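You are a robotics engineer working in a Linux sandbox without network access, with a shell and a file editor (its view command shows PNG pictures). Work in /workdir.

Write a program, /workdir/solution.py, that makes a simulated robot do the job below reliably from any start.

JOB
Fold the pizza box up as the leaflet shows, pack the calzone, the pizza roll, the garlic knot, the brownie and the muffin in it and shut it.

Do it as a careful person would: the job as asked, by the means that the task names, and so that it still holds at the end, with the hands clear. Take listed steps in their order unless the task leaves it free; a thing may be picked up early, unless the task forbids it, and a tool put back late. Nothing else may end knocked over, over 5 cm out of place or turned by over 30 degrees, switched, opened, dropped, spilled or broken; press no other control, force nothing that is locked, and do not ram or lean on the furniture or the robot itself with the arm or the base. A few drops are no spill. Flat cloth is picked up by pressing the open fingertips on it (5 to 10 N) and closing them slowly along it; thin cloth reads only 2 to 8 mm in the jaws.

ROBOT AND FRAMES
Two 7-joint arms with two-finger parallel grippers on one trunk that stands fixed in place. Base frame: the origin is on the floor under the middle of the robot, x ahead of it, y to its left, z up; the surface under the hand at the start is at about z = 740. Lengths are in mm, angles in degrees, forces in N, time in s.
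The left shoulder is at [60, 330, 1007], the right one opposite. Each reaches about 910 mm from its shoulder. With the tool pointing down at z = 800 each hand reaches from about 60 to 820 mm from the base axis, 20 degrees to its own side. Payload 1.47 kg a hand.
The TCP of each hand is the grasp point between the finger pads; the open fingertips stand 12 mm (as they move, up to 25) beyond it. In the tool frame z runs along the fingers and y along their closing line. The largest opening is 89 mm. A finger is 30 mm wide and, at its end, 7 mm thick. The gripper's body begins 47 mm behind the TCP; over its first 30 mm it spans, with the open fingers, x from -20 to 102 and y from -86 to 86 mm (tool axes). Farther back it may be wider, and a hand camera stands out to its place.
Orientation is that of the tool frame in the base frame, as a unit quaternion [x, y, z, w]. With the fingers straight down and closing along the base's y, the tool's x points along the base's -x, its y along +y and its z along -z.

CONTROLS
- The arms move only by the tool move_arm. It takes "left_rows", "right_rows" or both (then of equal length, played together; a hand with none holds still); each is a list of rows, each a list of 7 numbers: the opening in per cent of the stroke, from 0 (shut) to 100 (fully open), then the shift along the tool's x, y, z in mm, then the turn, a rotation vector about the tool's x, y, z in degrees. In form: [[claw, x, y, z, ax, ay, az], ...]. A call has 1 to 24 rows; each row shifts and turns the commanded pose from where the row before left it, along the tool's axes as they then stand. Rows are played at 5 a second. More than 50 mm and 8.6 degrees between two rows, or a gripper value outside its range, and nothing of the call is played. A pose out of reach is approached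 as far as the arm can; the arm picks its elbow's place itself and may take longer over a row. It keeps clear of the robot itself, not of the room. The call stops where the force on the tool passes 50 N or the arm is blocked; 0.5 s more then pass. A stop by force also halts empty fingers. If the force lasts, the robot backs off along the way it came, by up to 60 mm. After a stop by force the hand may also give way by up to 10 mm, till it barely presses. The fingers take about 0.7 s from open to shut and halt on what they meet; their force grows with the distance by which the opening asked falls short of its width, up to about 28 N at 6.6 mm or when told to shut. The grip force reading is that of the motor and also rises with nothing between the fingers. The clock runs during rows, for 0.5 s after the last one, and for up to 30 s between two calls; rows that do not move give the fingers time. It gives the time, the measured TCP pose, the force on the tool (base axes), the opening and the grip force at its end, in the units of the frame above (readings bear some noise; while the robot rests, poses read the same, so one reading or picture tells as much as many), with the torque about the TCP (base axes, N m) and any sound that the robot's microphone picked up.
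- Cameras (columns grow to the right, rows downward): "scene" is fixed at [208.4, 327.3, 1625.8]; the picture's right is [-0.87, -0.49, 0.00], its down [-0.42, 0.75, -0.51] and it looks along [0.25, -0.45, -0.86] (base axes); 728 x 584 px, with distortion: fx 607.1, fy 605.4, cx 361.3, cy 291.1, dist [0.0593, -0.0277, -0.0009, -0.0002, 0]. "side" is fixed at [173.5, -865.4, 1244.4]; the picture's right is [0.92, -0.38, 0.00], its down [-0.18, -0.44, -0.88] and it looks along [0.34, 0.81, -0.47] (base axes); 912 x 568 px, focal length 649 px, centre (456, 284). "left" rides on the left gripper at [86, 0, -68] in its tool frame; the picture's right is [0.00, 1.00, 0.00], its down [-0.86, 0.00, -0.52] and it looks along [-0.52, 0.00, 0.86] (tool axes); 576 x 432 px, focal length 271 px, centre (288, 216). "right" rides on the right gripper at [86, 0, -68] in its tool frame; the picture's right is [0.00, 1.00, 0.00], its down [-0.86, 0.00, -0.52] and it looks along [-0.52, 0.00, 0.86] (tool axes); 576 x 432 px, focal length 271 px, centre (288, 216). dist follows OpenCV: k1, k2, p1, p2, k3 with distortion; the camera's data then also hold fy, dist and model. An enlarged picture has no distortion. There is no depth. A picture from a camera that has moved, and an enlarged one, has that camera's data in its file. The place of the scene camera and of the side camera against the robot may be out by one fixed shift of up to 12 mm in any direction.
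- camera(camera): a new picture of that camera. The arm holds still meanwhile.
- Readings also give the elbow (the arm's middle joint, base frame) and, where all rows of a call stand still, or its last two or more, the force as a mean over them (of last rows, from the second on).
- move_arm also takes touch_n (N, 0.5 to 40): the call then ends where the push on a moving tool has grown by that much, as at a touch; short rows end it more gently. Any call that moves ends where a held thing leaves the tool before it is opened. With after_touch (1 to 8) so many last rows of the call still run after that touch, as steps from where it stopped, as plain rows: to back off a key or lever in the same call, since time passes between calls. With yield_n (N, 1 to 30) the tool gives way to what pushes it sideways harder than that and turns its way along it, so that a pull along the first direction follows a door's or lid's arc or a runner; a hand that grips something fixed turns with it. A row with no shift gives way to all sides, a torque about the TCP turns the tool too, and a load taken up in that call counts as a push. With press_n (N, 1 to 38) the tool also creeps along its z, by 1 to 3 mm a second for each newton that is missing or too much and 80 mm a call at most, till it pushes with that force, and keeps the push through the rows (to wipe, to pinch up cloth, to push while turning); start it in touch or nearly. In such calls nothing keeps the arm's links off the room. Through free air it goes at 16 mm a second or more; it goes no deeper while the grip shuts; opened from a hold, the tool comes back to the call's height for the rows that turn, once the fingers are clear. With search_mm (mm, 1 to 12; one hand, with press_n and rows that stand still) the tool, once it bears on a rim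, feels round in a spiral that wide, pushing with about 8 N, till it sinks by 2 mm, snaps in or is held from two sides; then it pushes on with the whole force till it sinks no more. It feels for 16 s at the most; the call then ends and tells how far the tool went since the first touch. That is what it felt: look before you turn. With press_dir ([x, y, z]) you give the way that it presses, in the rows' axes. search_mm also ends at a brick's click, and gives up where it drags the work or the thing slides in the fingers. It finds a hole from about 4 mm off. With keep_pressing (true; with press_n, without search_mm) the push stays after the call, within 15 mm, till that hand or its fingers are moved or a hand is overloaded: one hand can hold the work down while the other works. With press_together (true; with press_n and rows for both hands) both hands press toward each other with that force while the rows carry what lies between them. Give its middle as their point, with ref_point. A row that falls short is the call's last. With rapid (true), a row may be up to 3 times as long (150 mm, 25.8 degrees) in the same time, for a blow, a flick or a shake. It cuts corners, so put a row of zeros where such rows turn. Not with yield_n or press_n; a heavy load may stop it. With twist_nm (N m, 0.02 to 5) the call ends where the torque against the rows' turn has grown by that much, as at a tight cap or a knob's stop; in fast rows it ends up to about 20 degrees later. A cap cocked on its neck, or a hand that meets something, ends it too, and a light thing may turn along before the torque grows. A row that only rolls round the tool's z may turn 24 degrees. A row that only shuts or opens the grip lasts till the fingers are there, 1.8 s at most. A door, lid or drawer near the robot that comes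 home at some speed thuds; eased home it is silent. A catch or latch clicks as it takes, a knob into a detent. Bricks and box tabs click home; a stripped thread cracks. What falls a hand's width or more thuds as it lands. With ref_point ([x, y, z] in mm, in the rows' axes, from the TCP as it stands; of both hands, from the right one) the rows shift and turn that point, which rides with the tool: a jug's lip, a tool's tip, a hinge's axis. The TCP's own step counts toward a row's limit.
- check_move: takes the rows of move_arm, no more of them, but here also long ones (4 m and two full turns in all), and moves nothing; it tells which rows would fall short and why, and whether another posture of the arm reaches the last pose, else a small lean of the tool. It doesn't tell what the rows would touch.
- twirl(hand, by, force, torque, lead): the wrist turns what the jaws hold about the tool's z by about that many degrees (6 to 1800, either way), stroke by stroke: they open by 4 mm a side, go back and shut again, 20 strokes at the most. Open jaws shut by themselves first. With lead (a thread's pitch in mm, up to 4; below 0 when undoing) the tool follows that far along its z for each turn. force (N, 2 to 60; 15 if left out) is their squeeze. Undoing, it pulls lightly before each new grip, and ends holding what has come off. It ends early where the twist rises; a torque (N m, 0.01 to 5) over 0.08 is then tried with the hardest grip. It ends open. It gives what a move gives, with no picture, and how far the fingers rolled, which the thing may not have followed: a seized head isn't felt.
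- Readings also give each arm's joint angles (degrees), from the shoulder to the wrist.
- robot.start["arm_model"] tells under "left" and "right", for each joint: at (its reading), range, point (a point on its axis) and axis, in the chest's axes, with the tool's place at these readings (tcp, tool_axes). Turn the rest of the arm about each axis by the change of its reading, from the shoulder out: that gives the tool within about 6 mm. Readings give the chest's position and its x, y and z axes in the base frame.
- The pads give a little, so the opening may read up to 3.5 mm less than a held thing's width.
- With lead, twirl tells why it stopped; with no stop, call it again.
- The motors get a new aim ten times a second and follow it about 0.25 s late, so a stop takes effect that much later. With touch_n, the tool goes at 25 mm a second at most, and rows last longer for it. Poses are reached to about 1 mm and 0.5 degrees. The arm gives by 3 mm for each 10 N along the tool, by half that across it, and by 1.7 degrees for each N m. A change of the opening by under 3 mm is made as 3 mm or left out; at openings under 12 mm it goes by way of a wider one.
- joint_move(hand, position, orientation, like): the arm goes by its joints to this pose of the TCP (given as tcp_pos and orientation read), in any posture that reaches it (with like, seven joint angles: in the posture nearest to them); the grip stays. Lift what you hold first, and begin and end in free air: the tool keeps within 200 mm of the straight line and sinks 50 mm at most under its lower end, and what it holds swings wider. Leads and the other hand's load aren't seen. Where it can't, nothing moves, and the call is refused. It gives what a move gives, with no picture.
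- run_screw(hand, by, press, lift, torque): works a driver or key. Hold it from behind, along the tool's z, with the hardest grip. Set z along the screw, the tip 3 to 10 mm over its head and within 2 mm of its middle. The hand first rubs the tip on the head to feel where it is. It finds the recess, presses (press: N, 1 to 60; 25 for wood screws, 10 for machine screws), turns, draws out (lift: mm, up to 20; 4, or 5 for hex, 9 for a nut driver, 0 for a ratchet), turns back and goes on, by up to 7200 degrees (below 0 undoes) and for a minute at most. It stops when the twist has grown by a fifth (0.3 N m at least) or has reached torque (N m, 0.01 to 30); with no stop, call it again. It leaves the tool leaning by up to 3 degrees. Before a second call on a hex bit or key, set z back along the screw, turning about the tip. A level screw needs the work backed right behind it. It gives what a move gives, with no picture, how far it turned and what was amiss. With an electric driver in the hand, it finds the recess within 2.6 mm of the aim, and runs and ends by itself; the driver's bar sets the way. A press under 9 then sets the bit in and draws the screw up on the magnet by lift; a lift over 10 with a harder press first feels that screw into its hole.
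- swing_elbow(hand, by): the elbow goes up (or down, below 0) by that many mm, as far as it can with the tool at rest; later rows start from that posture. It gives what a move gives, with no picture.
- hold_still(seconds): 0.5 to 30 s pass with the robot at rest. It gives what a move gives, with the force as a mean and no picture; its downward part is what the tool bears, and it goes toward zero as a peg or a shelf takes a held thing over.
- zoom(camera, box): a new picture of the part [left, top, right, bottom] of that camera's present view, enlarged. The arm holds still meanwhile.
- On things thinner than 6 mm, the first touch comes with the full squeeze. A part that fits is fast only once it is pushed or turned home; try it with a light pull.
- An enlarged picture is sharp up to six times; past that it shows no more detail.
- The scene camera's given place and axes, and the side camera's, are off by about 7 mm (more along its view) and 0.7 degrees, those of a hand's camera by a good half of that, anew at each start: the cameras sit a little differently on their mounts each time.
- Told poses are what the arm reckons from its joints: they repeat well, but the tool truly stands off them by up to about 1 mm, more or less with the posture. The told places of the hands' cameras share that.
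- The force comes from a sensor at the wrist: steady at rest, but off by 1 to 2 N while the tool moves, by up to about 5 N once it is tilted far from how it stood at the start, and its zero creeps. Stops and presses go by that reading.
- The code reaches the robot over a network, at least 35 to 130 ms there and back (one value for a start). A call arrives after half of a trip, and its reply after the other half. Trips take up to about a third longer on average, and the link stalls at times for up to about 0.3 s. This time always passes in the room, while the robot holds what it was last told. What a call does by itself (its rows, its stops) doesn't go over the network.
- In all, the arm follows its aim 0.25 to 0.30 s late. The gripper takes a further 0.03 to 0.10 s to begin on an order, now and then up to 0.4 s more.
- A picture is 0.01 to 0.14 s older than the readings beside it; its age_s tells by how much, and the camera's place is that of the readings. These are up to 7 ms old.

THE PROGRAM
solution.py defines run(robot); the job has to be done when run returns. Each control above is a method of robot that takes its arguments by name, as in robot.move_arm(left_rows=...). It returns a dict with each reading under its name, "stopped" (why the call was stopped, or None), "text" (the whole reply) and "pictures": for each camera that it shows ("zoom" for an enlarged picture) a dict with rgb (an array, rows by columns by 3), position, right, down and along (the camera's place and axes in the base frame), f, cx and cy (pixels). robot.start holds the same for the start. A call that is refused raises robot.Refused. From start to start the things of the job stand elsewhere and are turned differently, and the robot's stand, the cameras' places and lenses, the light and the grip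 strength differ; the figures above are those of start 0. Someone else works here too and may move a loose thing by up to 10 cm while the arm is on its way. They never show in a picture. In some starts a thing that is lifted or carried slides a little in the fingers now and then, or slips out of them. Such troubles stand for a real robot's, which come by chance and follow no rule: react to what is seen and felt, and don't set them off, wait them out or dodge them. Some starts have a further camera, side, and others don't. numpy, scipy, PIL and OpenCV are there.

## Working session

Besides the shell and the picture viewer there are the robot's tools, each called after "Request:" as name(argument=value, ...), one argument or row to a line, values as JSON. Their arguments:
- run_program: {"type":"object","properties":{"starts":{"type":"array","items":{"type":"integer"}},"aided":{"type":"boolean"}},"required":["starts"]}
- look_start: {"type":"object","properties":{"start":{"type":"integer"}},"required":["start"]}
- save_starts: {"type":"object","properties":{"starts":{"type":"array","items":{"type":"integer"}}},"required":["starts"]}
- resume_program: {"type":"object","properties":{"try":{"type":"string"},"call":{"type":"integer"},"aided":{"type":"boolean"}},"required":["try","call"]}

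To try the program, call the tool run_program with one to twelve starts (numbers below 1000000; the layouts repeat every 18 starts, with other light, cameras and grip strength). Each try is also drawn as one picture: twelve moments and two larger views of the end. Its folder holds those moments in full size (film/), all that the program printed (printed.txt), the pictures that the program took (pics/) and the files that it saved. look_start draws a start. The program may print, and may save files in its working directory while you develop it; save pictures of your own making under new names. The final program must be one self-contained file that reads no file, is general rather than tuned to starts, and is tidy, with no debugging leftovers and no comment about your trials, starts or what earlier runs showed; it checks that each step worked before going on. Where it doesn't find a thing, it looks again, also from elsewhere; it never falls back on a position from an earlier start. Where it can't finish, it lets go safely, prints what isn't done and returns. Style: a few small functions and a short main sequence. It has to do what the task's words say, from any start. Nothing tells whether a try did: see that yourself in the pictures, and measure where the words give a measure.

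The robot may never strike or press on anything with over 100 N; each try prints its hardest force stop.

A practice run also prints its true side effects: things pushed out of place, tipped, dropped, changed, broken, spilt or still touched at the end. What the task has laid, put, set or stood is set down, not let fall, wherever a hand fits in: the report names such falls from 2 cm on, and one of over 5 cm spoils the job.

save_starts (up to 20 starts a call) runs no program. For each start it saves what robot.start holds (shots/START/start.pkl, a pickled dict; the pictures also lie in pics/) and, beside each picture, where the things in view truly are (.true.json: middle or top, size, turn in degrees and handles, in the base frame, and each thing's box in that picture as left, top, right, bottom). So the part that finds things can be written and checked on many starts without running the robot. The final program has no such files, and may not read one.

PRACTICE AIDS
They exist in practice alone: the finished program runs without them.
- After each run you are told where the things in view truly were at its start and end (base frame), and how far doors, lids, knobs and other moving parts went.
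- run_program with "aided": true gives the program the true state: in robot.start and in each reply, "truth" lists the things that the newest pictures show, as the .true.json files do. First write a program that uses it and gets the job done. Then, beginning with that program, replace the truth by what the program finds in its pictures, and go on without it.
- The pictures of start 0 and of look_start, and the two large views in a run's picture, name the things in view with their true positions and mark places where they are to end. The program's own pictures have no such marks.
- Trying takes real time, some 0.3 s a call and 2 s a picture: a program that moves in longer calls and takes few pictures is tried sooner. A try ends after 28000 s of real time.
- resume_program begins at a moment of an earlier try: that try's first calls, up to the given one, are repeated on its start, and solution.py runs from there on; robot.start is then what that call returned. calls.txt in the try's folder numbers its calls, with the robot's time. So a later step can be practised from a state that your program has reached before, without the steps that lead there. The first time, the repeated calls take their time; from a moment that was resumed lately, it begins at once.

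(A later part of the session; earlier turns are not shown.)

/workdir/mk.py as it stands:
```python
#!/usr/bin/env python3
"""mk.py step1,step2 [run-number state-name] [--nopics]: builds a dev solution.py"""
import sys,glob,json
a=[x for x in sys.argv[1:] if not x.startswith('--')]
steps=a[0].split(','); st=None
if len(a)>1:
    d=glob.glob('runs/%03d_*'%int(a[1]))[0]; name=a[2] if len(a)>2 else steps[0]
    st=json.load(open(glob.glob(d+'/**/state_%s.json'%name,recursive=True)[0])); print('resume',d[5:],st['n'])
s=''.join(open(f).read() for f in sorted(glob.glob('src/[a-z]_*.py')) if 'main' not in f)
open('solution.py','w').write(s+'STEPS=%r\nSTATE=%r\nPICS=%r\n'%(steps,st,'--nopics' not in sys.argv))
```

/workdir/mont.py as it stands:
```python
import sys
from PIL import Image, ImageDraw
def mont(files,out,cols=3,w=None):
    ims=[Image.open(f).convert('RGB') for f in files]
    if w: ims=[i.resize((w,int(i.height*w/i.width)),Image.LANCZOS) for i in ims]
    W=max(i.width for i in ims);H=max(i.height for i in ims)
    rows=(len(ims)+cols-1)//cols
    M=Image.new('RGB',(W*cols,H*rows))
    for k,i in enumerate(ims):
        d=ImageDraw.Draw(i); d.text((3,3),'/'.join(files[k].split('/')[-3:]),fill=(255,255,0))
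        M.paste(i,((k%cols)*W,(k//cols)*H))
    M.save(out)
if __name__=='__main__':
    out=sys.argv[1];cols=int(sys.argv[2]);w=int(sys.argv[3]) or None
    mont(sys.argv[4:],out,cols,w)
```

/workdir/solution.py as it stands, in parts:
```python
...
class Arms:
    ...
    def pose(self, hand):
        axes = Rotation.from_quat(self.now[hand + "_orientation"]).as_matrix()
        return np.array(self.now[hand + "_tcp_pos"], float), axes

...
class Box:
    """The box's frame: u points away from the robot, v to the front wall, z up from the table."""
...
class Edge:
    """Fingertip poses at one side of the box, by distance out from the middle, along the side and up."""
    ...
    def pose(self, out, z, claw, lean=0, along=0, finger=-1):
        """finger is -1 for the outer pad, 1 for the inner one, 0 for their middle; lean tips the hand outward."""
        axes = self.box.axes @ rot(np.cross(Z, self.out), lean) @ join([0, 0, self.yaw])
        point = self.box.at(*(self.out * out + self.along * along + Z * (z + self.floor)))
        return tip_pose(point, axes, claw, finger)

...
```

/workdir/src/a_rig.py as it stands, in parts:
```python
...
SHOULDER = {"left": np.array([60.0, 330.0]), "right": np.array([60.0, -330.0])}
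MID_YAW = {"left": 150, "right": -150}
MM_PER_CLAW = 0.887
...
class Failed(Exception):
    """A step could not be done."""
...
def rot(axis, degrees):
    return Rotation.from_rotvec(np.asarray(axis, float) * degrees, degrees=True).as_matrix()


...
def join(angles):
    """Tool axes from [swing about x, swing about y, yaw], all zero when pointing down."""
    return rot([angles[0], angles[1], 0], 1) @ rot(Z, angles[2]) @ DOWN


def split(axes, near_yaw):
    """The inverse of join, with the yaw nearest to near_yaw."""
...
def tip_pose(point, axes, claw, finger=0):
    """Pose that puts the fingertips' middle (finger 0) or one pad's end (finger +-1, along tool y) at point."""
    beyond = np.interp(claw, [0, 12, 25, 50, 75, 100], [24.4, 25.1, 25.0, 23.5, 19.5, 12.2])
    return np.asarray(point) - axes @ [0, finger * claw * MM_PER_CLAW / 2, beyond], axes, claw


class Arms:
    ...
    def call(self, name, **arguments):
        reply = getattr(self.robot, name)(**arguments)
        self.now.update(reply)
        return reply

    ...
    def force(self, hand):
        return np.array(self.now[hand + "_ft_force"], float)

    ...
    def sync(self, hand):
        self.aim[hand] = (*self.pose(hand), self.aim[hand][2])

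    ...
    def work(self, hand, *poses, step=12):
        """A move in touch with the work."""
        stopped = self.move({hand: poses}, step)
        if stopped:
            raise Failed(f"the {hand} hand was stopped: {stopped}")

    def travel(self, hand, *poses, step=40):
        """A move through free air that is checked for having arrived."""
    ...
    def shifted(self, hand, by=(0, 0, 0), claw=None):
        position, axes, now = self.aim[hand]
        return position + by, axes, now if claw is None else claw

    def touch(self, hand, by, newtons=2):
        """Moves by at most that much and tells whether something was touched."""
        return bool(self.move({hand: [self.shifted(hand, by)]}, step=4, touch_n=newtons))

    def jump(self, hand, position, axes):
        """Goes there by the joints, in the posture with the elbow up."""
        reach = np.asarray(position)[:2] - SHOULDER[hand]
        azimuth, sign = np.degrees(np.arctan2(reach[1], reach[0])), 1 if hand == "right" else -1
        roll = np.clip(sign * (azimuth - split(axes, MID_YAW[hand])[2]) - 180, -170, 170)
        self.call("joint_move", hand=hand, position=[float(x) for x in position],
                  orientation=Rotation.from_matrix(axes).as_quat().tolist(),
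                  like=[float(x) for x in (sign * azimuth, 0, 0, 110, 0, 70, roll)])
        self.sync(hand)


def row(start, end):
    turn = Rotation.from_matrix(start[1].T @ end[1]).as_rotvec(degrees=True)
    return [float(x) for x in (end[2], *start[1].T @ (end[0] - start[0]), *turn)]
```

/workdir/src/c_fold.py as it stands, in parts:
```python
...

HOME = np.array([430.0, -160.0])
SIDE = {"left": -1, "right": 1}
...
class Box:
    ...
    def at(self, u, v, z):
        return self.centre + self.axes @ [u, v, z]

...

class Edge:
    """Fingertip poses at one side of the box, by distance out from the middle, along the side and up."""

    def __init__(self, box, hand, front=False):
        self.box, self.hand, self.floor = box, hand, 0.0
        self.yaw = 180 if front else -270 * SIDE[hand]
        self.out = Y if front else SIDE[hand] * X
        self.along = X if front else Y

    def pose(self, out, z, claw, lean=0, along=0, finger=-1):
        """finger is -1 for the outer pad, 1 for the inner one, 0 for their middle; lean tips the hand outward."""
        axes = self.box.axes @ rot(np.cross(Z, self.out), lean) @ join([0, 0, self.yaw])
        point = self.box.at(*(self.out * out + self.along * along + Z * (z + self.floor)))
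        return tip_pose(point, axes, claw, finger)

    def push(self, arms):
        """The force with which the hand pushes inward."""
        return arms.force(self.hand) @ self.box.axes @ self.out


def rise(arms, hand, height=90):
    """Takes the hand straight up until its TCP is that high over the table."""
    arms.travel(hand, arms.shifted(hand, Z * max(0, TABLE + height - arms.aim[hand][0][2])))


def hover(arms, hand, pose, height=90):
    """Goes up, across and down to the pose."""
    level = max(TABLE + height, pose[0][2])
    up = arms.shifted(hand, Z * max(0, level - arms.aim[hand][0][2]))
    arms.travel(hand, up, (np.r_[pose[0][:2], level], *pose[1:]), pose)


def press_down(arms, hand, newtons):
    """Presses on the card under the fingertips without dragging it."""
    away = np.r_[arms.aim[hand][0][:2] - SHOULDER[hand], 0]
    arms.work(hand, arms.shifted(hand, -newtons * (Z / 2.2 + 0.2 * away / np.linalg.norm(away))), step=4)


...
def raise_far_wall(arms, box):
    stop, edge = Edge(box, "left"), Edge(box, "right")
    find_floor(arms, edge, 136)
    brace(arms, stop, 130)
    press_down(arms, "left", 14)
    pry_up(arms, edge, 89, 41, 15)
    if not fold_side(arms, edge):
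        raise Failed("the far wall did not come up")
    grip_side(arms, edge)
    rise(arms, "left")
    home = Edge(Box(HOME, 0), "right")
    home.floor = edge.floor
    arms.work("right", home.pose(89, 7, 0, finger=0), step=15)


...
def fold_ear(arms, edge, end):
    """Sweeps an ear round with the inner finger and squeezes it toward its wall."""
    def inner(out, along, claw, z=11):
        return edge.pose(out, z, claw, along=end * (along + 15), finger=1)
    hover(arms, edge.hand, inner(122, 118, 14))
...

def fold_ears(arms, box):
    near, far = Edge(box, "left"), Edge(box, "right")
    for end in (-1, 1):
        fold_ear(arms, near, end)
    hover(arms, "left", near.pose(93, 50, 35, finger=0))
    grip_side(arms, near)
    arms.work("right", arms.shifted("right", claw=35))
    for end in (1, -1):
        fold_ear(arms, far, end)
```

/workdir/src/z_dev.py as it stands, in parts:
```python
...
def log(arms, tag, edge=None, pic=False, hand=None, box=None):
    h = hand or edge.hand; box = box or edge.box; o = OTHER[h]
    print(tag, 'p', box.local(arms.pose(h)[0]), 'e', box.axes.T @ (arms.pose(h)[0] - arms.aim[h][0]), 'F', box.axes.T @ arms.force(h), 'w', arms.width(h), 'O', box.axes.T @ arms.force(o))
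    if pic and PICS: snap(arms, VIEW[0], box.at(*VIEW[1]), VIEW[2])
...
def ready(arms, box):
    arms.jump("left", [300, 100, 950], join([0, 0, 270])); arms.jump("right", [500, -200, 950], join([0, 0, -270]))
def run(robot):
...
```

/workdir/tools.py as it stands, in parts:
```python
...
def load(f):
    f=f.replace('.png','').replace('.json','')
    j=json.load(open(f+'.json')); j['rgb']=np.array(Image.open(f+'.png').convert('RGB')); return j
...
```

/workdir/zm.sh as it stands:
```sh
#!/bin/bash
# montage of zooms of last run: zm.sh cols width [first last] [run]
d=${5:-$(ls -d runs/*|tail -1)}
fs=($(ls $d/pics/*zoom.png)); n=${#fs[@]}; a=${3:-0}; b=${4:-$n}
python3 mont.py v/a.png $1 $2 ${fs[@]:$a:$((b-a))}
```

Request:
run_program(
  starts=[16],
  aided=true,
)

```text
start 16: the program ran to its end; ended at 87 s after 55 calls; force stops 0; side effects: pizza box left side is still touched; picture: runs/019_start16/film.png
truly, at the start (base frame, mm): pizza box middle [397.0, -127.0, 741.0], turned 165.0 degrees; calzone middle [320.0, 193.0, 764.0], turned -93.0 degrees; pizza box inside top [397.0, -129.0, 743.0], turned 165.0 degrees; pizza roll middle [422.0, 191.0, 763.0], turned -93.0 degrees; garlic knot middle [524.0, 186.0, 763.0], turned -93.0 degrees; brownie middle [368.0, 122.0, 763.0], turned -93.0 degrees; muffin middle [470.0, 117.0, 766.0], turned -93.0 degrees; dishtowel middle [677.0, 156.0, 768.0], its own corners [[634.0, 176.0, 741.0], [664.0, 237.0, 766.0], [632.0, 220.0, 768.0], [717.0, 38.0, 754.0]], 16% lying open; pizza box right side middle [291.0, -98.0, 741.0], turned to 0.0 degrees (shut 90.0, open 0.0); pizza box back wall middle [367.0, -239.0, 741.0], turned to -0.0 degrees (shut 90.0, open 0.0); bread board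 middle [420.0, 155.0, 746.0], turned -93.0 degrees; pizza box right back ear middle [260.0, -209.0, 741.0], turned to 0.0 degrees (shut 90.0, open 0.0); pizza box left side middle [504.0, -157.0, 741.0], turned to 0.0 degrees (shut 90.0, open 0.0); pizza box front wall middle [428.0, -16.0, 741.0], turned to -0.0 degrees (shut 90.0, open 0.0); pizza box right front ear middle [322.0, 16.0, 741.0], turned to -0.0 degrees (shut 90.0, open 0.0); pizza box wall top middle [435.0, 8.0, 741.0], turned to 0.0 degrees (shut 90.0, open 0.0)
truly, at the end (base frame, mm): pizza box middle [430.0, -162.0, 742.0], turned 180.0 degrees; calzone middle [320.0, 193.0, 764.0], turned -93.0 degrees; pizza box inside top [430.0, -163.0, 743.0], turned 180.0 degrees; pizza roll middle [422.0, 191.0, 763.0], turned -93.0 degrees; garlic knot middle [524.0, 186.0, 763.0], turned -93.0 degrees; brownie middle [368.0, 122.0, 763.0], turned -93.0 degrees; muffin middle [470.0, 117.0, 766.0], turned -93.0 degrees; pizza box left side middle [519.0, -162.0, 764.0], turned to 89.7 degrees (shut 90.0, open 0.0); pizza box right back ear middle [319.0, -276.0, 744.0], turned to -0.2 degrees (shut 90.0, open 0.0); pizza box back wall middle [429.0, -278.0, 742.0], turned to -0.0 degrees (shut 90.0, open 0.0); pizza box left back ear middle [519.0, -277.0, 763.0], turned to -1.3 degrees (shut 90.0, open 0.0); pizza box left front ear middle [520.0, -44.0, 764.0], turned to -1.2 degrees (shut 90.0, open 0.0); pizza box right lid wing middle [328.0, -390.0, 742.0], turned to 0.6 degrees (shut 90.0, open 0.0); pizza box right side middle [320.0, -161.0, 744.0], turned to 7.7 degrees (shut 90.0, open 0.0); pizza box lid middle [429.0, -388.0, 742.0], turned to 0.0 degrees (shut 90.0, open 0.0); pizza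 box front wall middle [431.0, -46.0, 742.0], turned to 0.2 degrees (shut 90.0, open 0.0)
truly, parts that move: pizza box right side turns from 90 (shut) to 0 (open) degrees: 0 at the start, 0 to 25.2 on the way, 7.7 at the end; pizza box back wall turns from 90 (shut) to 0 (open) degrees: -0 at the start, -0 to 1.3 on the way, -0 at the end; pizza box right back ear turns from 90 (shut) to 0 (open) degrees: 0 at the start, -0.3 to 0.4 on the way, -0.2 at the end; pizza box left side turns from 90 (shut) to 0 (open) degrees: 0 at the start, 0 to 135.3 on the way, 89.7 at the end; pizza box front wall turns from 90 (shut) to 0 (open) degrees: -0 at the start, -0 to 0.4 on the way, 0.2 at the end; pizza box right front ear turns from 90 (shut) to 0 (open) degrees: -0 at the start, -0 to 0.1 on the way, 0.1 at the end; pizza box wall top turns from 90 (shut) to 0 (open) degrees: 0 at the start, 0 to 0 on the way, -0 at the end; pizza box inner wall turns from 90 (shut) to 0 (open) degrees: 0 at the start, 0 to 0 on the way, -0 at the end
== ready call 0 t 0.0
== raise_far_wall call 3 t 11.8
push p [103.1  -1.8  26.7] e [ 6.5 -1.8  2.3] F [11.2 -0.1 -0.5] w 55.7 O [-5.1  1.4 13. ]
arc p [93.1 -1.8 48. ] e [ 8.3 -1.8  4. ] F [13.3 -1.5  1.9] w 56.0 O [-8.1  1.3 14. ]
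     ([393.0, -128.0, 741.0], 164.0, 0) ls=34
pried p [111.6  -0.1  43.1] e [-1.1 -0.1  0.5] F [0.4 0.2 0.3] w 53.6 O [-5.8  0.5 12.4]
     ([394.0, -128.0, 741.0], 164.0, 0) ls=14
over p [53.1  0.3 49.9] e [5.2 0.3 3.4] F [ 7.  -1.2  2.3] w 32.9 O [-5.9  0.6 12.7]
     ([394.0, -128.0, 741.0], 164.0, 0) ls=134
grip p [88.8 -0.1 32.4] e [-0.2 -0.1  0.2] F [-0.2  0.3  0.1] w 3.2 O [-3.2 -0.  11.5]
     ([396.0, -129.0, 741.0], 165.0, 0) ls=90
== raise_near_wall call 25 t 43.5
push p [-104.6   -1.4   25.3] e [-8.  -1.4  0.4] F [-11.3   3.2   3. ] w 53.6 O [ 7.  -1.2  6.7]
arc p [-99.   -0.3  34.5] e [-14.1  -0.3 -10.1] F [-10.9   1.2  -1.8] w 54.7 O [ 9.9 -0.4  5.9]
     ([436.0, -164.0, 742.0], -180.0, 0) rs=12 ls=89
pried p [-116.6    0.5   36.7] e [-3.9  0.5 -6.4] F [ 0.4 -0.2  0.6] w 53.2 O [ 4.1 -0.1  7.8]
     ([432.0, -163.0, 741.0], -180.0, 0) ls=88
grip p [89.2 -0.2 30.5] e [ 0.2 -0.2 -0.9] F [ 0.3 -0.3  0.2] w 2.9 O [ 0.1 -0.3  0.3]
     ([430.0, -162.0, 742.0], 180.0, 0) ls=90
over p [-85.6  -6.8  37.1] e [-37.6  -6.8  -9.9] F [-40.4   3.9   8. ] w 38.8 O [36.7 -4.3  2.2]
     ([457.0, -167.0, 749.0], 180.0, 5) ls=91 rs=18
== fold_ears call 46 t 73.7
SHORT left [-5.  -0.5 -5.5] 0.16208130496294998 [87.8, 57.8, -31.1, 69.0, 30.1, 60.8, 144.3]
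ear p [-84.  -70.5  34.6] e [-0.2  0.5 -1.4] F [ 0.2 -0.1  0.5] w 19.9 O [-0.1  0.3  0. ]
     ([430.0, -162.0, 742.0], 180.0, 0) ls=90 rs=8
SHORT left [ -0.5   0.6 -30.2] 0.3032258504587595 [82.7, 56.0, -30.8, 66.7, 27.8, 64.2, 141.5]
SHORT left [ -0.4   0.7 -30.3] 0.3032258504587595 [82.7, 56.1, -30.8, 66.7, 27.8, 64.3, 141.5]
SHORT left [ -0.4   0.7 -30.3] 0.3032258504587595 [82.7, 56.0, -30.8, 66.7, 27.8, 64.3, 141.5]
FAILED the left hand does not reach [ 353. -279.  830.]
```

```bash
cd /workdir && ./zm.sh 3 1500 0 9; grep -n "" runs/019_start16/calls.txt | sed -n 25,48p | cut -c1-250
```

```text
25:25 43.5 s move_arm
26:26 43.5 s camera
27:27 45.5 s move_arm
28:28 46.9 s move_arm
29:29 48.3 s move_arm
30:30 49.8 s move_arm
31:31 50.6 s move_arm
32:32 51.6 s move_arm
33:33 52.4 s move_arm
34:34 54.1 s move_arm
35:35 56.5 s move_arm
36:36 56.5 s zoom
37:37 58.2 s move_arm
38:38 58.2 s zoom
39:39 60.1 s move_arm
40:40 60.9 s move_arm
41:41 61.7 s move_arm
42:42 61.8 s zoom
43:43 65.4 s move_arm
44:44 65.5 s zoom
45:45 72.0 s hold_still
46:46 73.7 s move_arm
47:47 73.7 s camera
48:48 76.6 s move_arm
```

View /workdir/runs/019_start16/film.png

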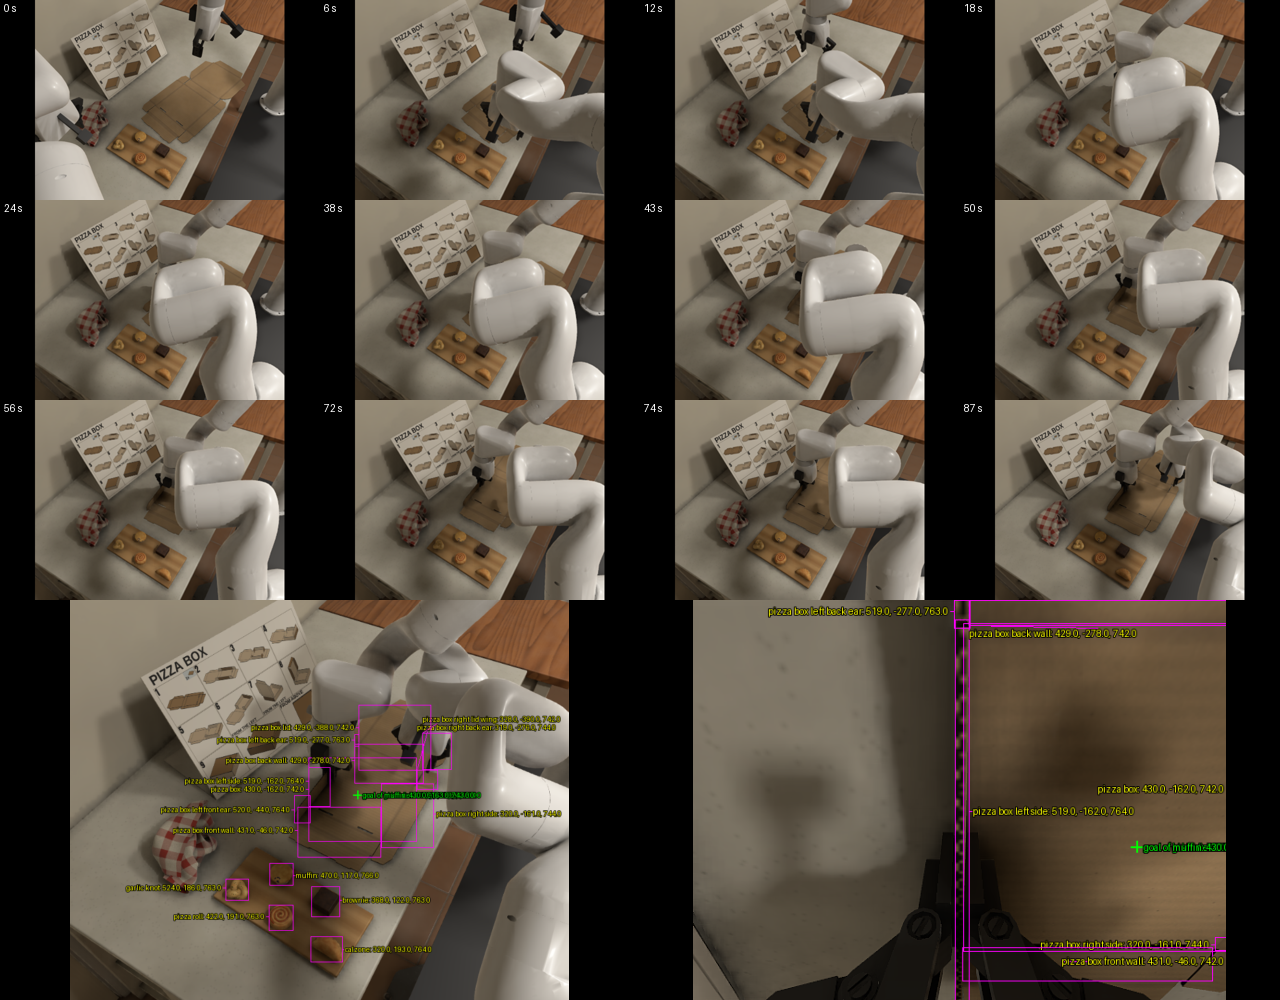

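```bash
cd /workdir && python3 - <<'EOF'
import pickle,numpy as np
np.set_printoptions(precision=3,suppress=True,linewidth=200)
s=pickle.load(open('shots/16/start.pkl','rb'))
m=s['arm_model']
for h in m:
    print(h, m[h] if not isinstance(m[h],dict) else '')
    if isinstance(m[h],dict):
        for k,v in m[h].items():
            if isinstance(v,list) and v and isinstance(v[0],dict):
                for j in v: print('  ',j)
            else: print(k,v)
print([k for k in s])
EOF
cat > src/y_exp.py <<'EOF'


def exp(arms, box):
    J = lambda: print(arms.now['left_joint angles'], arms.now['left_elbow'], arms.now['right_joint angles'], arms.now['right_elbow'])
    J()
    r = arms.call('check_move', left_rows=[[14, 0, 0, -10, 0, 0, 0]] * 4); print(r['text'])
    for by in (-60, -60, -60):
        r = arms.call('swing_elbow', hand='right', by=by); print(r['text'][:100]); J(); log(arms, 'sw', hand='right', box=box)
        r = arms.call('check_move', left_rows=[[14, 0, 0, -10, 0, 0, 0]] * 8); print(r['text'])
    arms.sync('left'); arms.sync('right')
    arms.work('left', arms.shifted('left', Z * 60)); J()
    arms.work('right', arms.shifted('right', X * -30)); J()
    arms.work('right', arms.shifted('right', X * 30)); J()
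    arms.work('right', arms.shifted('right', X * -30), arms.shifted('right', X * 0), arms.shifted('right', X * -30), arms.shifted('right', X * 0)); J()
EOF
./mk.py exp; wc -l runs/019_start16/calls.txt
```

```text
left 
at [102.18, -39.56, -78.99, 103.35, -38.76, 86.5, -150.86]
range [[-175.0, 175.0], [-116.0, 118.0], [-175.0, 175.0], [-3.0, 181.0], [-175.0, 175.0], [-95.0, 178.0], [-175.0, 175.0]]
point [[60.0, 330.0, 0.0], [60.0, 330.0, 0.0], [99.4, 512.4, 225.9], [148.1, 494.0, 232.3], [473.6, 368.4, 272.2], [473.6, 368.4, 272.2], [540.1, 331.3, 175.3]]
axis [[0.0, 0.0, -1.0], [0.9775, -0.211, 0.0], [-0.1344, -0.6225, -0.771], [0.3464, 0.6994, -0.6251], [-0.8723, 0.4854, 0.0597], [0.4862, 0.8738, -0.0003], [-0.001, 0.0009, 1.0]]
slides [False, False, False, False, False, False, False]
tcp [540.3, 331.2, 25.5]
tool_axes [[-1.0, -0.0008, -0.001], [-0.0008, 1.0, -0.0009], [0.001, -0.0009, -1.0]]
right 
at [60.07, -25.57, -22.17, 121.11, -9.45, 82.88, -138.97]
range [[-175.0, 175.0], [-116.0, 118.0], [-175.0, 175.0], [-3.0, 181.0], [-175.0, 175.0], [-95.0, 178.0], [-175.0, 175.0]]
point [[60.0, -330.0, 0.0], [60.0, -330.0, 0.0], [-3.1, -439.6, 264.3], [36.0, -411.5, 285.3], [307.7, -191.6, 318.7], [307.7, -191.6, 318.7], [365.0, -141.6, 221.7]]
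axis [[0.0, 0.0, 1.0], [-0.8667, 0.4989, 0.0], [-0.2153, -0.374, 0.9021], [-0.6327, 0.757, 0.1629], [0.7481, 0.6519, -0.124], [-0.657, 0.7539, -0.0001], [0.0, -0.0001, -1.0]]
slides [False, False, False, False, False, False, False]
tcp [365.0, -141.7, 71.9]
tool_axes [[-1.0, -0.0008, 0.0], [-0.0008, 1.0, -0.0001], [0.0, -0.0001, -1.0]]
['stopped', 'text', 'clock', 'left_tcp_pos', 'left_orientation', 'left_ft_force', 'left_ft_torque', 'left_gripper_width', 'left_gripper_force', 'left_joint angles', 'left_elbow', 'right_tcp_pos', 'right_orientation', 'right_ft_force', 'right_ft_torque', 'right_gripper_width', 'right_gripper_force', 'right_joint angles', 'right_elbow', 'chest position', 'chest axes', 'pictures', 'arm_model']
55 runs/019_start16/calls.txt
```

Request:
resume_program(
  try="019_start16",
  call=55,
  aided=true,
)

```text
start 16: the program ran to its end; ended at 99 s after 12 calls; force stops 0; side effects: pizza box left side is still touched; picture: runs/020_start16/film.png
truly, at the start (base frame, mm): pizza box middle [397.0, -127.0, 741.0], turned 165.0 degrees; calzone middle [320.0, 193.0, 764.0], turned -93.0 degrees; pizza box inside top [397.0, -129.0, 743.0], turned 165.0 degrees; pizza roll middle [422.0, 191.0, 763.0], turned -93.0 degrees; garlic knot middle [524.0, 186.0, 763.0], turned -93.0 degrees; brownie middle [368.0, 122.0, 763.0], turned -93.0 degrees; muffin middle [470.0, 117.0, 766.0], turned -93.0 degrees; dishtowel middle [677.0, 156.0, 768.0], its own corners [[634.0, 176.0, 741.0], [664.0, 237.0, 766.0], [632.0, 220.0, 768.0], [717.0, 38.0, 754.0]], 16% lying open; pizza box right side middle [291.0, -98.0, 741.0], turned to 0.0 degrees (shut 90.0, open 0.0); pizza box back wall middle [367.0, -239.0, 741.0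], turned to -0.0 degrees (shut 90.0, open 0.0); bread board middle [420.0, 155.0, 746.0], turned -93.0 degrees; pizza box right back ear middle [260.0, -209.0, 741.0], turned to 0.0 degrees (shut 90.0, open 0.0); pizza box left side middle [504.0, -157.0, 741.0], turned to 0.0 degrees (shut 90.0, open 0.0); pizza box front wall middle [428.0, -16.0, 741.0], turned to -0.0 degrees (shut 90.0, open 0.0); pizza box right front ear middle [322.0, 16.0, 741.0], turned to -0.0 degrees (shut 90.0, open 0.0); pizza box wall top middle [435.0, 8.0, 741.0], turned to 0.0 degrees (shut 90.0, open 0.0)
truly, at the end (base frame, mm): pizza box middle [430.0, -162.0, 741.0], turned 180.0 degrees; calzone middle [320.0, 193.0, 764.0], turned -93.0 degrees; pizza box inside top [430.0, -164.0, 743.0], turned 180.0 degrees; pizza roll middle [422.0, 191.0, 763.0], turned -93.0 degrees; garlic knot middle [524.0, 186.0, 763.0], turned -93.0 degrees; brownie middle [368.0, 122.0, 763.0], turned -93.0 degrees; muffin middle [470.0, 117.0, 766.0], turned -93.0 degrees; pizza box left side middle [519.0, -162.0, 763.0], turned to 89.4 degrees (shut 90.0, open 0.0); pizza box left back ear middle [519.0, -277.0, 763.0], turned to -1.2 degrees (shut 90.0, open 0.0); pizza box left front ear middle [520.0, -44.0, 763.0], turned to -1.2 degrees (shut 90.0, open 0.0); pizza box right back ear middle [319.0, -277.0, 744.0], turned to -0.2 degrees (shut 90.0, open 0.0); pizza box back wall middle [430.0, -278.0, 741.0], turned to 0.0 degrees (shut 90.0, open 0.0); pizza box front wall middle [431.0, -46.0, 742.0], turned to 0.3 degrees (shut 90.0, open 0.0); pizza box right lid wing middle [328.0, -391.0, 742.0], turned to 0.6 degrees (shut 90.0, open 0.0); pizza box right side middle [320.0,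 -161.0, 744.0], turned to 7.7 degrees (shut 90.0, open 0.0); pizza box wall top middle [431.0, -21.0, 742.0], turned to -0.0 degrees (shut 90.0, open 0.0)
truly, parts that move: pizza box right side turns from 90 (shut) to 0 (open) degrees: 0 at the start, 0 to 25.2 on the way, 7.7 at the end; pizza box back wall turns from 90 (shut) to 0 (open) degrees: -0 at the start, -0.1 to 1.3 on the way, 0 at the end; pizza box right back ear turns from 90 (shut) to 0 (open) degrees: 0 at the start, -0.3 to 0.4 on the way, -0.2 at the end; pizza box left side turns from 90 (shut) to 0 (open) degrees: 0 at the start, 0 to 135.3 on the way, 89.4 at the end; pizza box front wall turns from 90 (shut) to 0 (open) degrees: -0 at the start, -0 to 0.4 on the way, 0.3 at the end; pizza box right front ear turns from 90 (shut) to 0 (open) degrees: -0 at the start, -0 to 0.1 on the way, 0.1 at the end; pizza box wall top turns from 90 (shut) to 0 (open) degrees: 0 at the start, 0 to 0 on the way, -0 at the end; pizza box inner wall turns from 90 (shut) to 0 (open) degrees: 0 at the start, 0 to 0 on the way, -0 at the end
== exp call 0 t 87.0
[82.7, 56.0, -30.8, 66.7, 27.8, 64.3, 141.5] [121.0, 66.9, 1133.0] [18.4, 21.9, 1.7, 124.3, -0.9, 33.8, 111.0] [209.0, -279.2, 1259.0]
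left hand would fall short: row 1, 2, 3, 4 (row 1: the arm would meet the other arm; short by 10.0 mm and 0.0 degrees; no clear posture reaches the last pose from here; it does with the tool turned by [0.0, -15.0, 0.0] degrees about the base axes)
clock: 89.0
left_tcp_pos: [352.4, -278.3, 799.7]
left_orientation: [0.707, 0.708, 0.002, 0.001]
left
[82.7, 56.0, -30.8, 66.7, 27.8, 64.2, 141.5] [121.0, 66.9, 1133.0] [-38.6, 43.2, 61.9, 120.5, -52.3, 49.6, 145.5] [259.8, -430.0, 1204.2]
sw p [89.5 -0.8 31.1] e [ 0.6 -0.8  0.2] F [ 0.1 -0.5 -0.1] w 2.9 O [ 0.  -0.2  0.7]
left hand would fall short: row 2, 3, 4, 5, 6, 7, 8 (row 2: the arm would meet the other arm; short by 4.0 mm and 0.0 degrees; no clear posture reaches the last pose from here; it does with the tool turned by [0.0, -15.0, 0.0] degrees about the base axes)
clock: 90.2
left_tcp_pos: [352.3, -278.2, 799.7]
left_orientation: [0.707, 0.708, 0.002, 0.001]
left
[82.7, 56.0, -30.8, 66.7, 27.8, 64.2, 141.5] [121.0, 66.9, 1133.0] [-46.2, 59.0, 74.4, 118.7, -67.4, 63.2, 153.0] [275.0, -481.9, 1146.0]
sw p [89.3 -0.4 31.1] e [ 0.4 -0.4  0.2] F [0.5 0.1 0.3] w 2.9 O [-0.2 -0.1  0.5]
every row is in reach
clock: 91.3
left_tcp_pos: [352.4, -278.3, 799.8]
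left_orientation: [0.707, 0.708, 0.002, 0.001]
left
[82.7, 56.0, -30.8, 66.7, 27.8, 64.2, 141.5] [121.0, 66.9, 1133.0] [-48.9, 71.1, 81.6, 118.0, -76.6, 74.1, 156.1] [282.9, -506.0, 1095.0]
sw p [89.3 -0.5 31.2] e [ 0.4 -0.5  0.3] F [ 0.2 -0.2  0.4] w 2.9 O [-0.1 -0.2  0.6]
every row is in reach
[83.3, 52.7, -33.6, 63.2, 27.3, 71.4, 142.1] [119.1, 76.0, 1149.8] [-48.8, 71.0, 81.6, 118.0, -76.6, 74.0, 156.1] [282.9, -506.0, 1095.0]
[83.2, 52.7, -33.5, 63.1, 27.3, 71.4, 142.1] [119.1, 76.0, 1149.8] [-52.0, 69.5, 82.4, 124.2, -76.5, 72.5, 159.0] [271.9, -516.1, 1103.0]
[83.2, 52.7, -33.5, 63.1, 27.3, 71.4, 142.1] [119.1, 76.0, 1149.8] [-48.7, 70.6, 81.3, 117.9, -76.1, 73.6, 155.9] [283.0, -505.0, 1096.9]
[83.2, 52.7, -33.5, 63.1, 27.3, 71.4, 142.1] [119.1, 76.0, 1149.8] [-48.7, 71.0, 81.5, 117.9, -76.4, 74.0, 156.0] [282.9, -505.8, 1095.1]
== end call 12 t 98.6
```

```bash
cd /workdir
cat > kin.py <<'EOF'
import pickle,numpy as np,sys
from scipy.spatial.transform import Rotation as Rot
from scipy.optimize import least_squares
np.set_printoptions(precision=0,suppress=True,linewidth=200)
M=pickle.load(open('/workdir/shots/16/start.pkl','rb'))['arm_model']
def fk(h,q):
    m=M[h]; R=np.eye(3); t=np.array([0,0,1007.]); P=[];A=[]
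    for p,a,q0,qi in zip(m['point'],m['axis'],m['at'],q):
        p=np.array(p);a=np.array(a); P.append(R@p+t); A.append(R@a)
        r=Rot.from_rotvec(a*(qi-q0),degrees=True).as_matrix(); t=t+R@(p-r@p); R=R@r
    return R@np.array(m['tcp'])+t, R@np.array(m['tool_axes']).T, P, A
def chain(h,q):
    p,R,P,A=fk(h,q)
    a5=A[4]*np.sign(A[4]@(P[4]-P[3]))
    return np.array([P[1],P[2],P[3],P[4]-a5*342.5,P[4],P[6]-R[:,2]*97,P[6],p-R[:,2]*60])
def dense(c): return np.concatenate([np.linspace(a,b,12) for a,b in zip(c,c[1:])])
def gap(ql,qr,skip=True):
    a=dense(chain('left',ql));b=dense(chain('right',qr)); D=np.linalg.norm(a[:,None]-b[None],axis=2)
    if skip: D[60:,60:]=999
    i,j=np.unravel_index(D.argmin(),D.shape); return round(D.min()),int(i//12),int(j//12)
def swing(h,q):
    p,R,P,A=fk(h,q); w=P[4]-P[1]; w/=np.linalg.norm(w); e=P[3]-P[1]; up=np.array([0,0,1.])-w*w[2]; up/=np.linalg.norm(up)
    s=np.cross(w,up)*(1 if h=='right' else -1)
    return np.degrees(np.arctan2(e@s,e@up))
def ik(h,p,R,q0,sw=None):
    def f(q):
        a,b,_,_=fk(h,q)
        return np.r_[a-p,Rot.from_matrix(R.T@b).as_rotvec(degrees=True)*5,(swing(h,q)-sw)*0.5 if sw is not None else 0,(q-q0)*0.002]
    r=least_squares(f,q0); return r.x,np.linalg.norm(r.fun[:6])
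def margin(h,q):
    r=np.array(M[h]['range']); m=np.minimum(q-r[:,0],r[:,1]-q); return round(m.min()),int(m.argmin()+1)
if __name__=='__main__':
    L=[82.7,56.0,-30.8,66.7,27.8,64.3,141.5]
    for R in ([18.4,21.9,1.7,124.3,-0.9,33.8,111.0],[-38.6,43.2,61.9,120.5,-52.3,49.6,145.5],[-46.2,59.0,74.4,118.7,-67.4,63.2,153.0],[-48.9,71.1,81.6,118.0,-76.6,74.1,156.1]):
        print(gap(L,R),swing('right',R),fk('right',R)[0],swing('left',L))
    print(chain('left',L),chain('right',R))
EOF
python3 kin.py
```

```text
(95, 4, 3) 0.6387581916650076 [ 519. -162.  771.] -25.163928233573056
(90, 4, 3) 37.16768182333511 [ 519. -163.  771.] -25.163928233573056
(100, 4, 3) 55.68460443022286 [ 520. -162.  772.] -25.163928233573056
(107, 4, 3) 69.43555642983416 [ 519. -163.  771.] -25.163928233573056
[[  60.  330. 1007.]
 [  91.   89. 1171.]
 [ 121.   67. 1133.]
 [ 111.   22. 1195.]
 [ 304. -219. 1047.]
 [ 351. -279. 1047.]
 [ 352. -278.  950.]
 [ 352. -278.  860.]] [[  60. -330. 1007.]
 [ 242. -539. 1102.]
 [ 283. -507. 1095.]
 [ 354. -533. 1112.]
 [ 489. -233. 1018.]
 [ 520. -163. 1018.]
 [ 520. -163.  921.]
 [ 520. -163.  831.]]
```

```bash
cd /workdir && cat > k1.py <<'EOF'
from kin import *
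import solution as S
from solution import *
np.set_printoptions(precision=0)
LAY=[(493,-127,-14),(458,-161,-4),(448,-166,-27),(438,-147,-1),(351,-175,1),(374,-173,-9),(516,-141,-14),(476,-153,-30),(486,-98,-5),(430,-129,19),(364,-138,-15),(379,-92,2),(430,-160,0),(430,-140,-15),(440,-130,-25)]
QL=np.array([60,30,0,90,0,60,120.]);QR=np.array([-46,59,74,118,-67,63,153.])
def pair(pl,pr,sl=0,sr=55):
    ql,el=ik('left',*pl[:2],QL,sl); qr,er=ik('right',*pr[:2],QR,sr)
    return f"{gap(ql,qr)} L{margin('left',ql)}{'!' if el>1 else ''} R{margin('right',qr)}{'!' if er>1 else ''}"
if __name__=='__main__':
  for x,y,a in LAY:
    b=Box((x,y),a); n,f=Edge(b,'left'),Edge(b,'right')
    print((x,y,a),'pry',pair(n.pose(130,0,100,1.5),f.pose(120,25,60,5),0,0),'|',pair(n.pose(130,0,100,1.5),f.pose(120,25,60,5)),'over',pair(n.pose(130,0,100,1.5),f.pose(59,19,35,10)),'| near',pair(n.pose(120,25,60,5),f.pose(90,0,100,1.5)),'over',pair(n.pose(59,19,35,10),f.pose(89,7,0)),'ear',pair(n.pose(62,70,58,along=-120,finger=1),f.pose(89,7,0)))
EOF
python3 k1.py
```

```text
(493, -127, -14) pry (148, 4, 3) L(46, 7) R(55, 7) | (195, 4, 3) L(46, 7) R(19, 7) over (173, 4, 4) L(46, 7) R(18, 7) | near (161, 5, 4) L(42, 7) R(9, 7) over (166, 5, 4) L(40, 7) R(14, 7) ear (129, 5, 3) L(39, 7) R(14, 7)
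(458, -161, -4) pry (139, 4, 3) L(30, 7) R(65, 7) | (185, 4, 3) L(30, 7) R(27, 7) over (163, 4, 3) L(30, 7) R(26, 7) | near (153, 5, 4) L(25, 7) R(17, 7) over (157, 5, 3) L(23, 7) R(22, 7) ear (104, 5, 3) L(26, 7) R(22, 7)
(448, -166, -27) pry (159, 4, 3) L(55, 7) R(48, 7) | (205, 4, 5) L(55, 7) R(6, 7) over (175, 4, 5) L(55, 7) R(5, 7) | near (166, 5, 4) L(52, 7) R(-5, 7) over (175, 5, 4) L(50, 7) R(0, 7) ear (165, 5, 3) L(46, 7) R(0, 7)
(438, -147, -1) pry (139, 4, 3) L(26, 7) R(66, 7) | (186, 4, 3) L(26, 7) R(26, 7) over (164, 4, 3) L(26, 7) R(25, 7) | near (154, 5, 4) L(20, 7) R(17, 7) over (158, 5, 3) L(18, 7) R(21, 7) ear (106, 5, 3) L(22, 7) R(21, 7)
(351, -175, 1) pry (142, 4, 3) L(14, 7) R(46, 4) | (191, 4, 3) L(14, 7) R(22, 7) over (168, 4, 3) L(14, 7) R(21, 7) | near (158, 5, 4) L(8, 7) R(12, 7) over (164, 5, 4) L(5, 7) R(16, 7) ear (121, 4, 3) L(12, 7) R(16, 7)
(374, -173, -9) pry (147, 4, 3) L(27, 7) R(49, 4) | (199, 4, 3) L(27, 7) R(16, 7) over (175, 4, 5) L(27, 7) R(15, 7) | near (163, 5, 4) L(21, 7) R(5, 7) over (170, 5, 4) L(19, 7) R(10, 7) ear (140, 5, 3) L(23, 7) R(10, 7)
(516, -141, -14) pry (145, 4, 3) L(47, 7) R(57, 7) | (190, 4, 3) L(47, 7) R(23, 7) over (169, 4, 3) L(47, 7) R(21, 7) | near (158, 5, 4) L(44, 7) R(13, 7) over (162, 5, 4) L(42, 7) R(17, 7) ear (118, 5, 3) L(40, 7) R(17, 7)
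(476, -153, -30) pry (163, 4, 3) L(62, 7) R(45, 7) | (205, 4, 5) L(62, 7) R(5, 7) over (175, 4, 5) L(62, 7) R(3, 7) | near (166, 5, 4) L(59, 7) R(-6, 7) over (175, 5, 4) L(58, 7) R(-1, 7) ear (168, 5, 3) L(52, 7) R(-1, 7)
(486, -98, -5) pry (142, 4, 3) L(37, 7) R(59, 7) | (188, 4, 3) L(37, 7) R(25, 7) over (166, 4, 3) L(37, 7) R(23, 7) | near (156, 5, 4) L(32, 7) R(15, 7) over (160, 5, 4) L(30, 7) R(20, 7) ear (111, 5, 3) L(31, 7) R(20, 7)
(430, -129, 19) pry (129, 4, 3) L(4, 7) R(69, 4) | (163, 4, 3) L(4, 7) R(40, 7) over (145, 4, 3) L(4, 7) R(39, 7) | near (133, 5, 3) L(-1, 7) R(33, 7) over (136, 5, 3) L(-3, 7) R(36, 7) ear (56, 4, 3) L(4, 7) R(36, 7)
(364, -138, -15) pry (156, 4, 3) L(34, 7) R(48, 4) | (205, 4, 5) L(34, 7) R(6, 7) over (175, 4, 5) L(34, 7) R(5, 7) | near (166, 5, 4) L(28, 7) R(-5, 7) over (175, 5, 4) L(25, 7) R(0, 7) ear (166, 5, 3) L(29, 7) R(0, 7)
(379, -92, 2) pry (146, 4, 3) L(19, 7) R(59, 4) | (196, 4, 3) L(19, 7) R(19, 7) over (173, 4, 4) L(19, 7) R(17, 7) | near (161, 5, 4) L(13, 7) R(8, 7) over (167, 5, 4) L(9, 7) R(13, 7) ear (132, 5, 3) L(16, 7) R(13, 7)
(430, -160, 0) pry (139, 4, 3) L(23, 7) R(63, 4) | (185, 4, 3) L(23, 7) R(27, 7) over (162, 4, 3) L(23, 7) R(26, 7) | near (153, 5, 4) L(18, 7) R(18, 7) over (157, 5, 3) L(15, 7) R(22, 7) ear (103, 4, 3) L(20, 7) R(22, 7)
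(430, -140, -15) pry (152, 4, 3) L(41, 7) R(54, 7) | (203, 4, 4) L(41, 7) R(13, 7) over (175, 4, 5) L(41, 7) R(12, 7) | near (164, 5, 4) L(36, 7) R(2, 7) over (172, 5, 4) L(33, 7) R(7, 7) ear (148, 5, 3) L(34, 7) R(7, 7)
(440, -130, -25) pry (163, 4, 3) L(54, 7) R(46, 7) | (205, 4, 5) L(54, 7) R(4, 7) over (175, 4, 5) L(54, 7) R(3, 7) | near (166, 5, 4) L(50, 7) R(-7, 7) over (175, 5, 4) L(48, 7) R(-2, 7) ear (170, 5, 3) L(45, 7) R(-2, 7)
```

```bash
cd /workdir && python3 - <<'EOF'
s=open('src/a_rig.py').read()
a=s.index('    def jump(');b=s.index('def row(start')
s=s[:a]+'''    def jump(self, hand, position, axes):
        """Goes there by the joints, the left elbow up and the right one out, so that the arms clear each other."""
        reach = np.asarray(position)[:2] - SHOULDER[hand]
        azimuth, yaw = np.degrees(np.arctan2(reach[1], reach[0])), split(axes, MID_YAW[hand])[2]
        if hand == "left":
            like = [-azimuth, 0, 0, 110, 0, 70, yaw - azimuth - 180]
        else:
            like = [azimuth - 66, 59, 74, 118, -67, 63, azimuth - yaw - 137]
        self.call("joint_move", hand=hand, position=[float(x) for x in position],
                  orientation=Rotation.from_matrix(axes).as_quat().tolist(),
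                  like=np.clip(like, -170, 170).tolist())
        self.sync(hand)


'''+s[b:]
s=s.replace('MID_YAW = {"left": 150, "right": -150}','MID_YAW = {"left": 130, "right": -120}')
open('src/a_rig.py','w').write(s)
s=open('src/c_fold.py').read()
a=s.index('class Edge');b=s.index('def rise(')
s=s[:a]+'''class Edge:
    """One hand's fingertip poses at one side of the box, by distance out from the middle, up and along."""

    def __init__(self, box, hand, out, yaw=None):
        self.box, self.hand, self.out, self.floor = box, hand, out, 0.0
        self.yaw = -90 * SIDE[hand] if yaw is None else yaw
        self.along = np.abs(np.cross(Z, out))

    def pose(self, out, z, claw, lean=0, along=0, finger=1):
        """finger is 1 for the outer pad, -1 for the inner one, 0 for their middle; lean tips the hand outward."""
        axes = rot(np.cross(Z, self.out), lean) @ join([0, 0, self.yaw])
        point = self.box.at(*(self.out * out + self.along * along + Z * (z + self.floor)))
        return tip_pose(point, self.box.axes @ axes, claw, finger * np.sign(axes[:, 1] @ self.out))

    def push(self, arms):
        """The force with which the hand pushes inward."""
        return arms.force(self.hand) @ self.box.axes @ self.out


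'''+s[b:]
s=s.replace('Edge(box, "left")','Edge(box, "left", -X)').replace('Edge(box, "right")','Edge(box, "right", X)').replace('Edge(Box(HOME, 0), "right")','Edge(Box(HOME, HOME_YAW), "right", X)')
s=s.replace('HOME = np.array([430.0, -160.0])','HOME, HOME_YAW = np.array([430.0, -155.0]), -5')
s=s.replace('along=end * (along + 15), finger=1','along=end * (along + 15), finger=-1')
a=s.index('def fold_ears(')
s=s[:a]+'''def hold_base(arms, box, hand, v, newtons):
    """Presses the base down with the open fingertips, leaning away from the other hand."""
    axes = box.axes @ rot(X, 15 * SIDE[hand]) @ join([0, 0, -90 * SIDE[hand]])
    hover(arms, hand, tip_pose(box.at(0, v, 15), axes, 100))
    if not arms.touch(hand, -16 * Z):
        raise Failed("the base was not felt")
    press_down(arms, hand, newtons)
    log(arms, 'hold', hand=hand, box=box)  # DEV


def step_aside(arms, box, hand):
    """Takes the hand up and to its own end of the box."""
    rise(arms, hand, 110)
    arms.travel(hand, (box.at(0, -190 * SIDE[hand], 130), *arms.aim[hand][1:]))


def fold_back_ears(arms, box):
    arms.work("right", arms.shifted("right", claw=35))
    step_aside(arms, box, "right")
    hold_base(arms, box, "left", 55, 8)
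    for out in (X, -X):
        fold_ear(arms, Edge(box, "right", out), -1)


def fold_front_ears(arms, box):
    step_aside(arms, box, "left")
    hold_base(arms, box, "right", -45, 14)
    for out in (X, -X):
        fold_ear(arms, Edge(box, "left", out), 1)
'''
open('src/c_fold.py','w').write(s)
s=open('src/z_dev.py').read()
s=s.replace('join([0, 0, 270])','join([0, 0, 90])').replace('join([0, 0, -270])','join([0, 0, -90])').replace('[300, 100, 950]','[330, 100, 950]').replace('[500, -200, 950]','[480, -220, 900]')
open('src/z_dev.py','w').write(s)
EOF
rm src/y_exp.py; ./mk.py ready,raise_far_wall,raise_near_wall,fold_back_ears,fold_front_ears; python3 -c "import solution"
```

```text
(no output)
```

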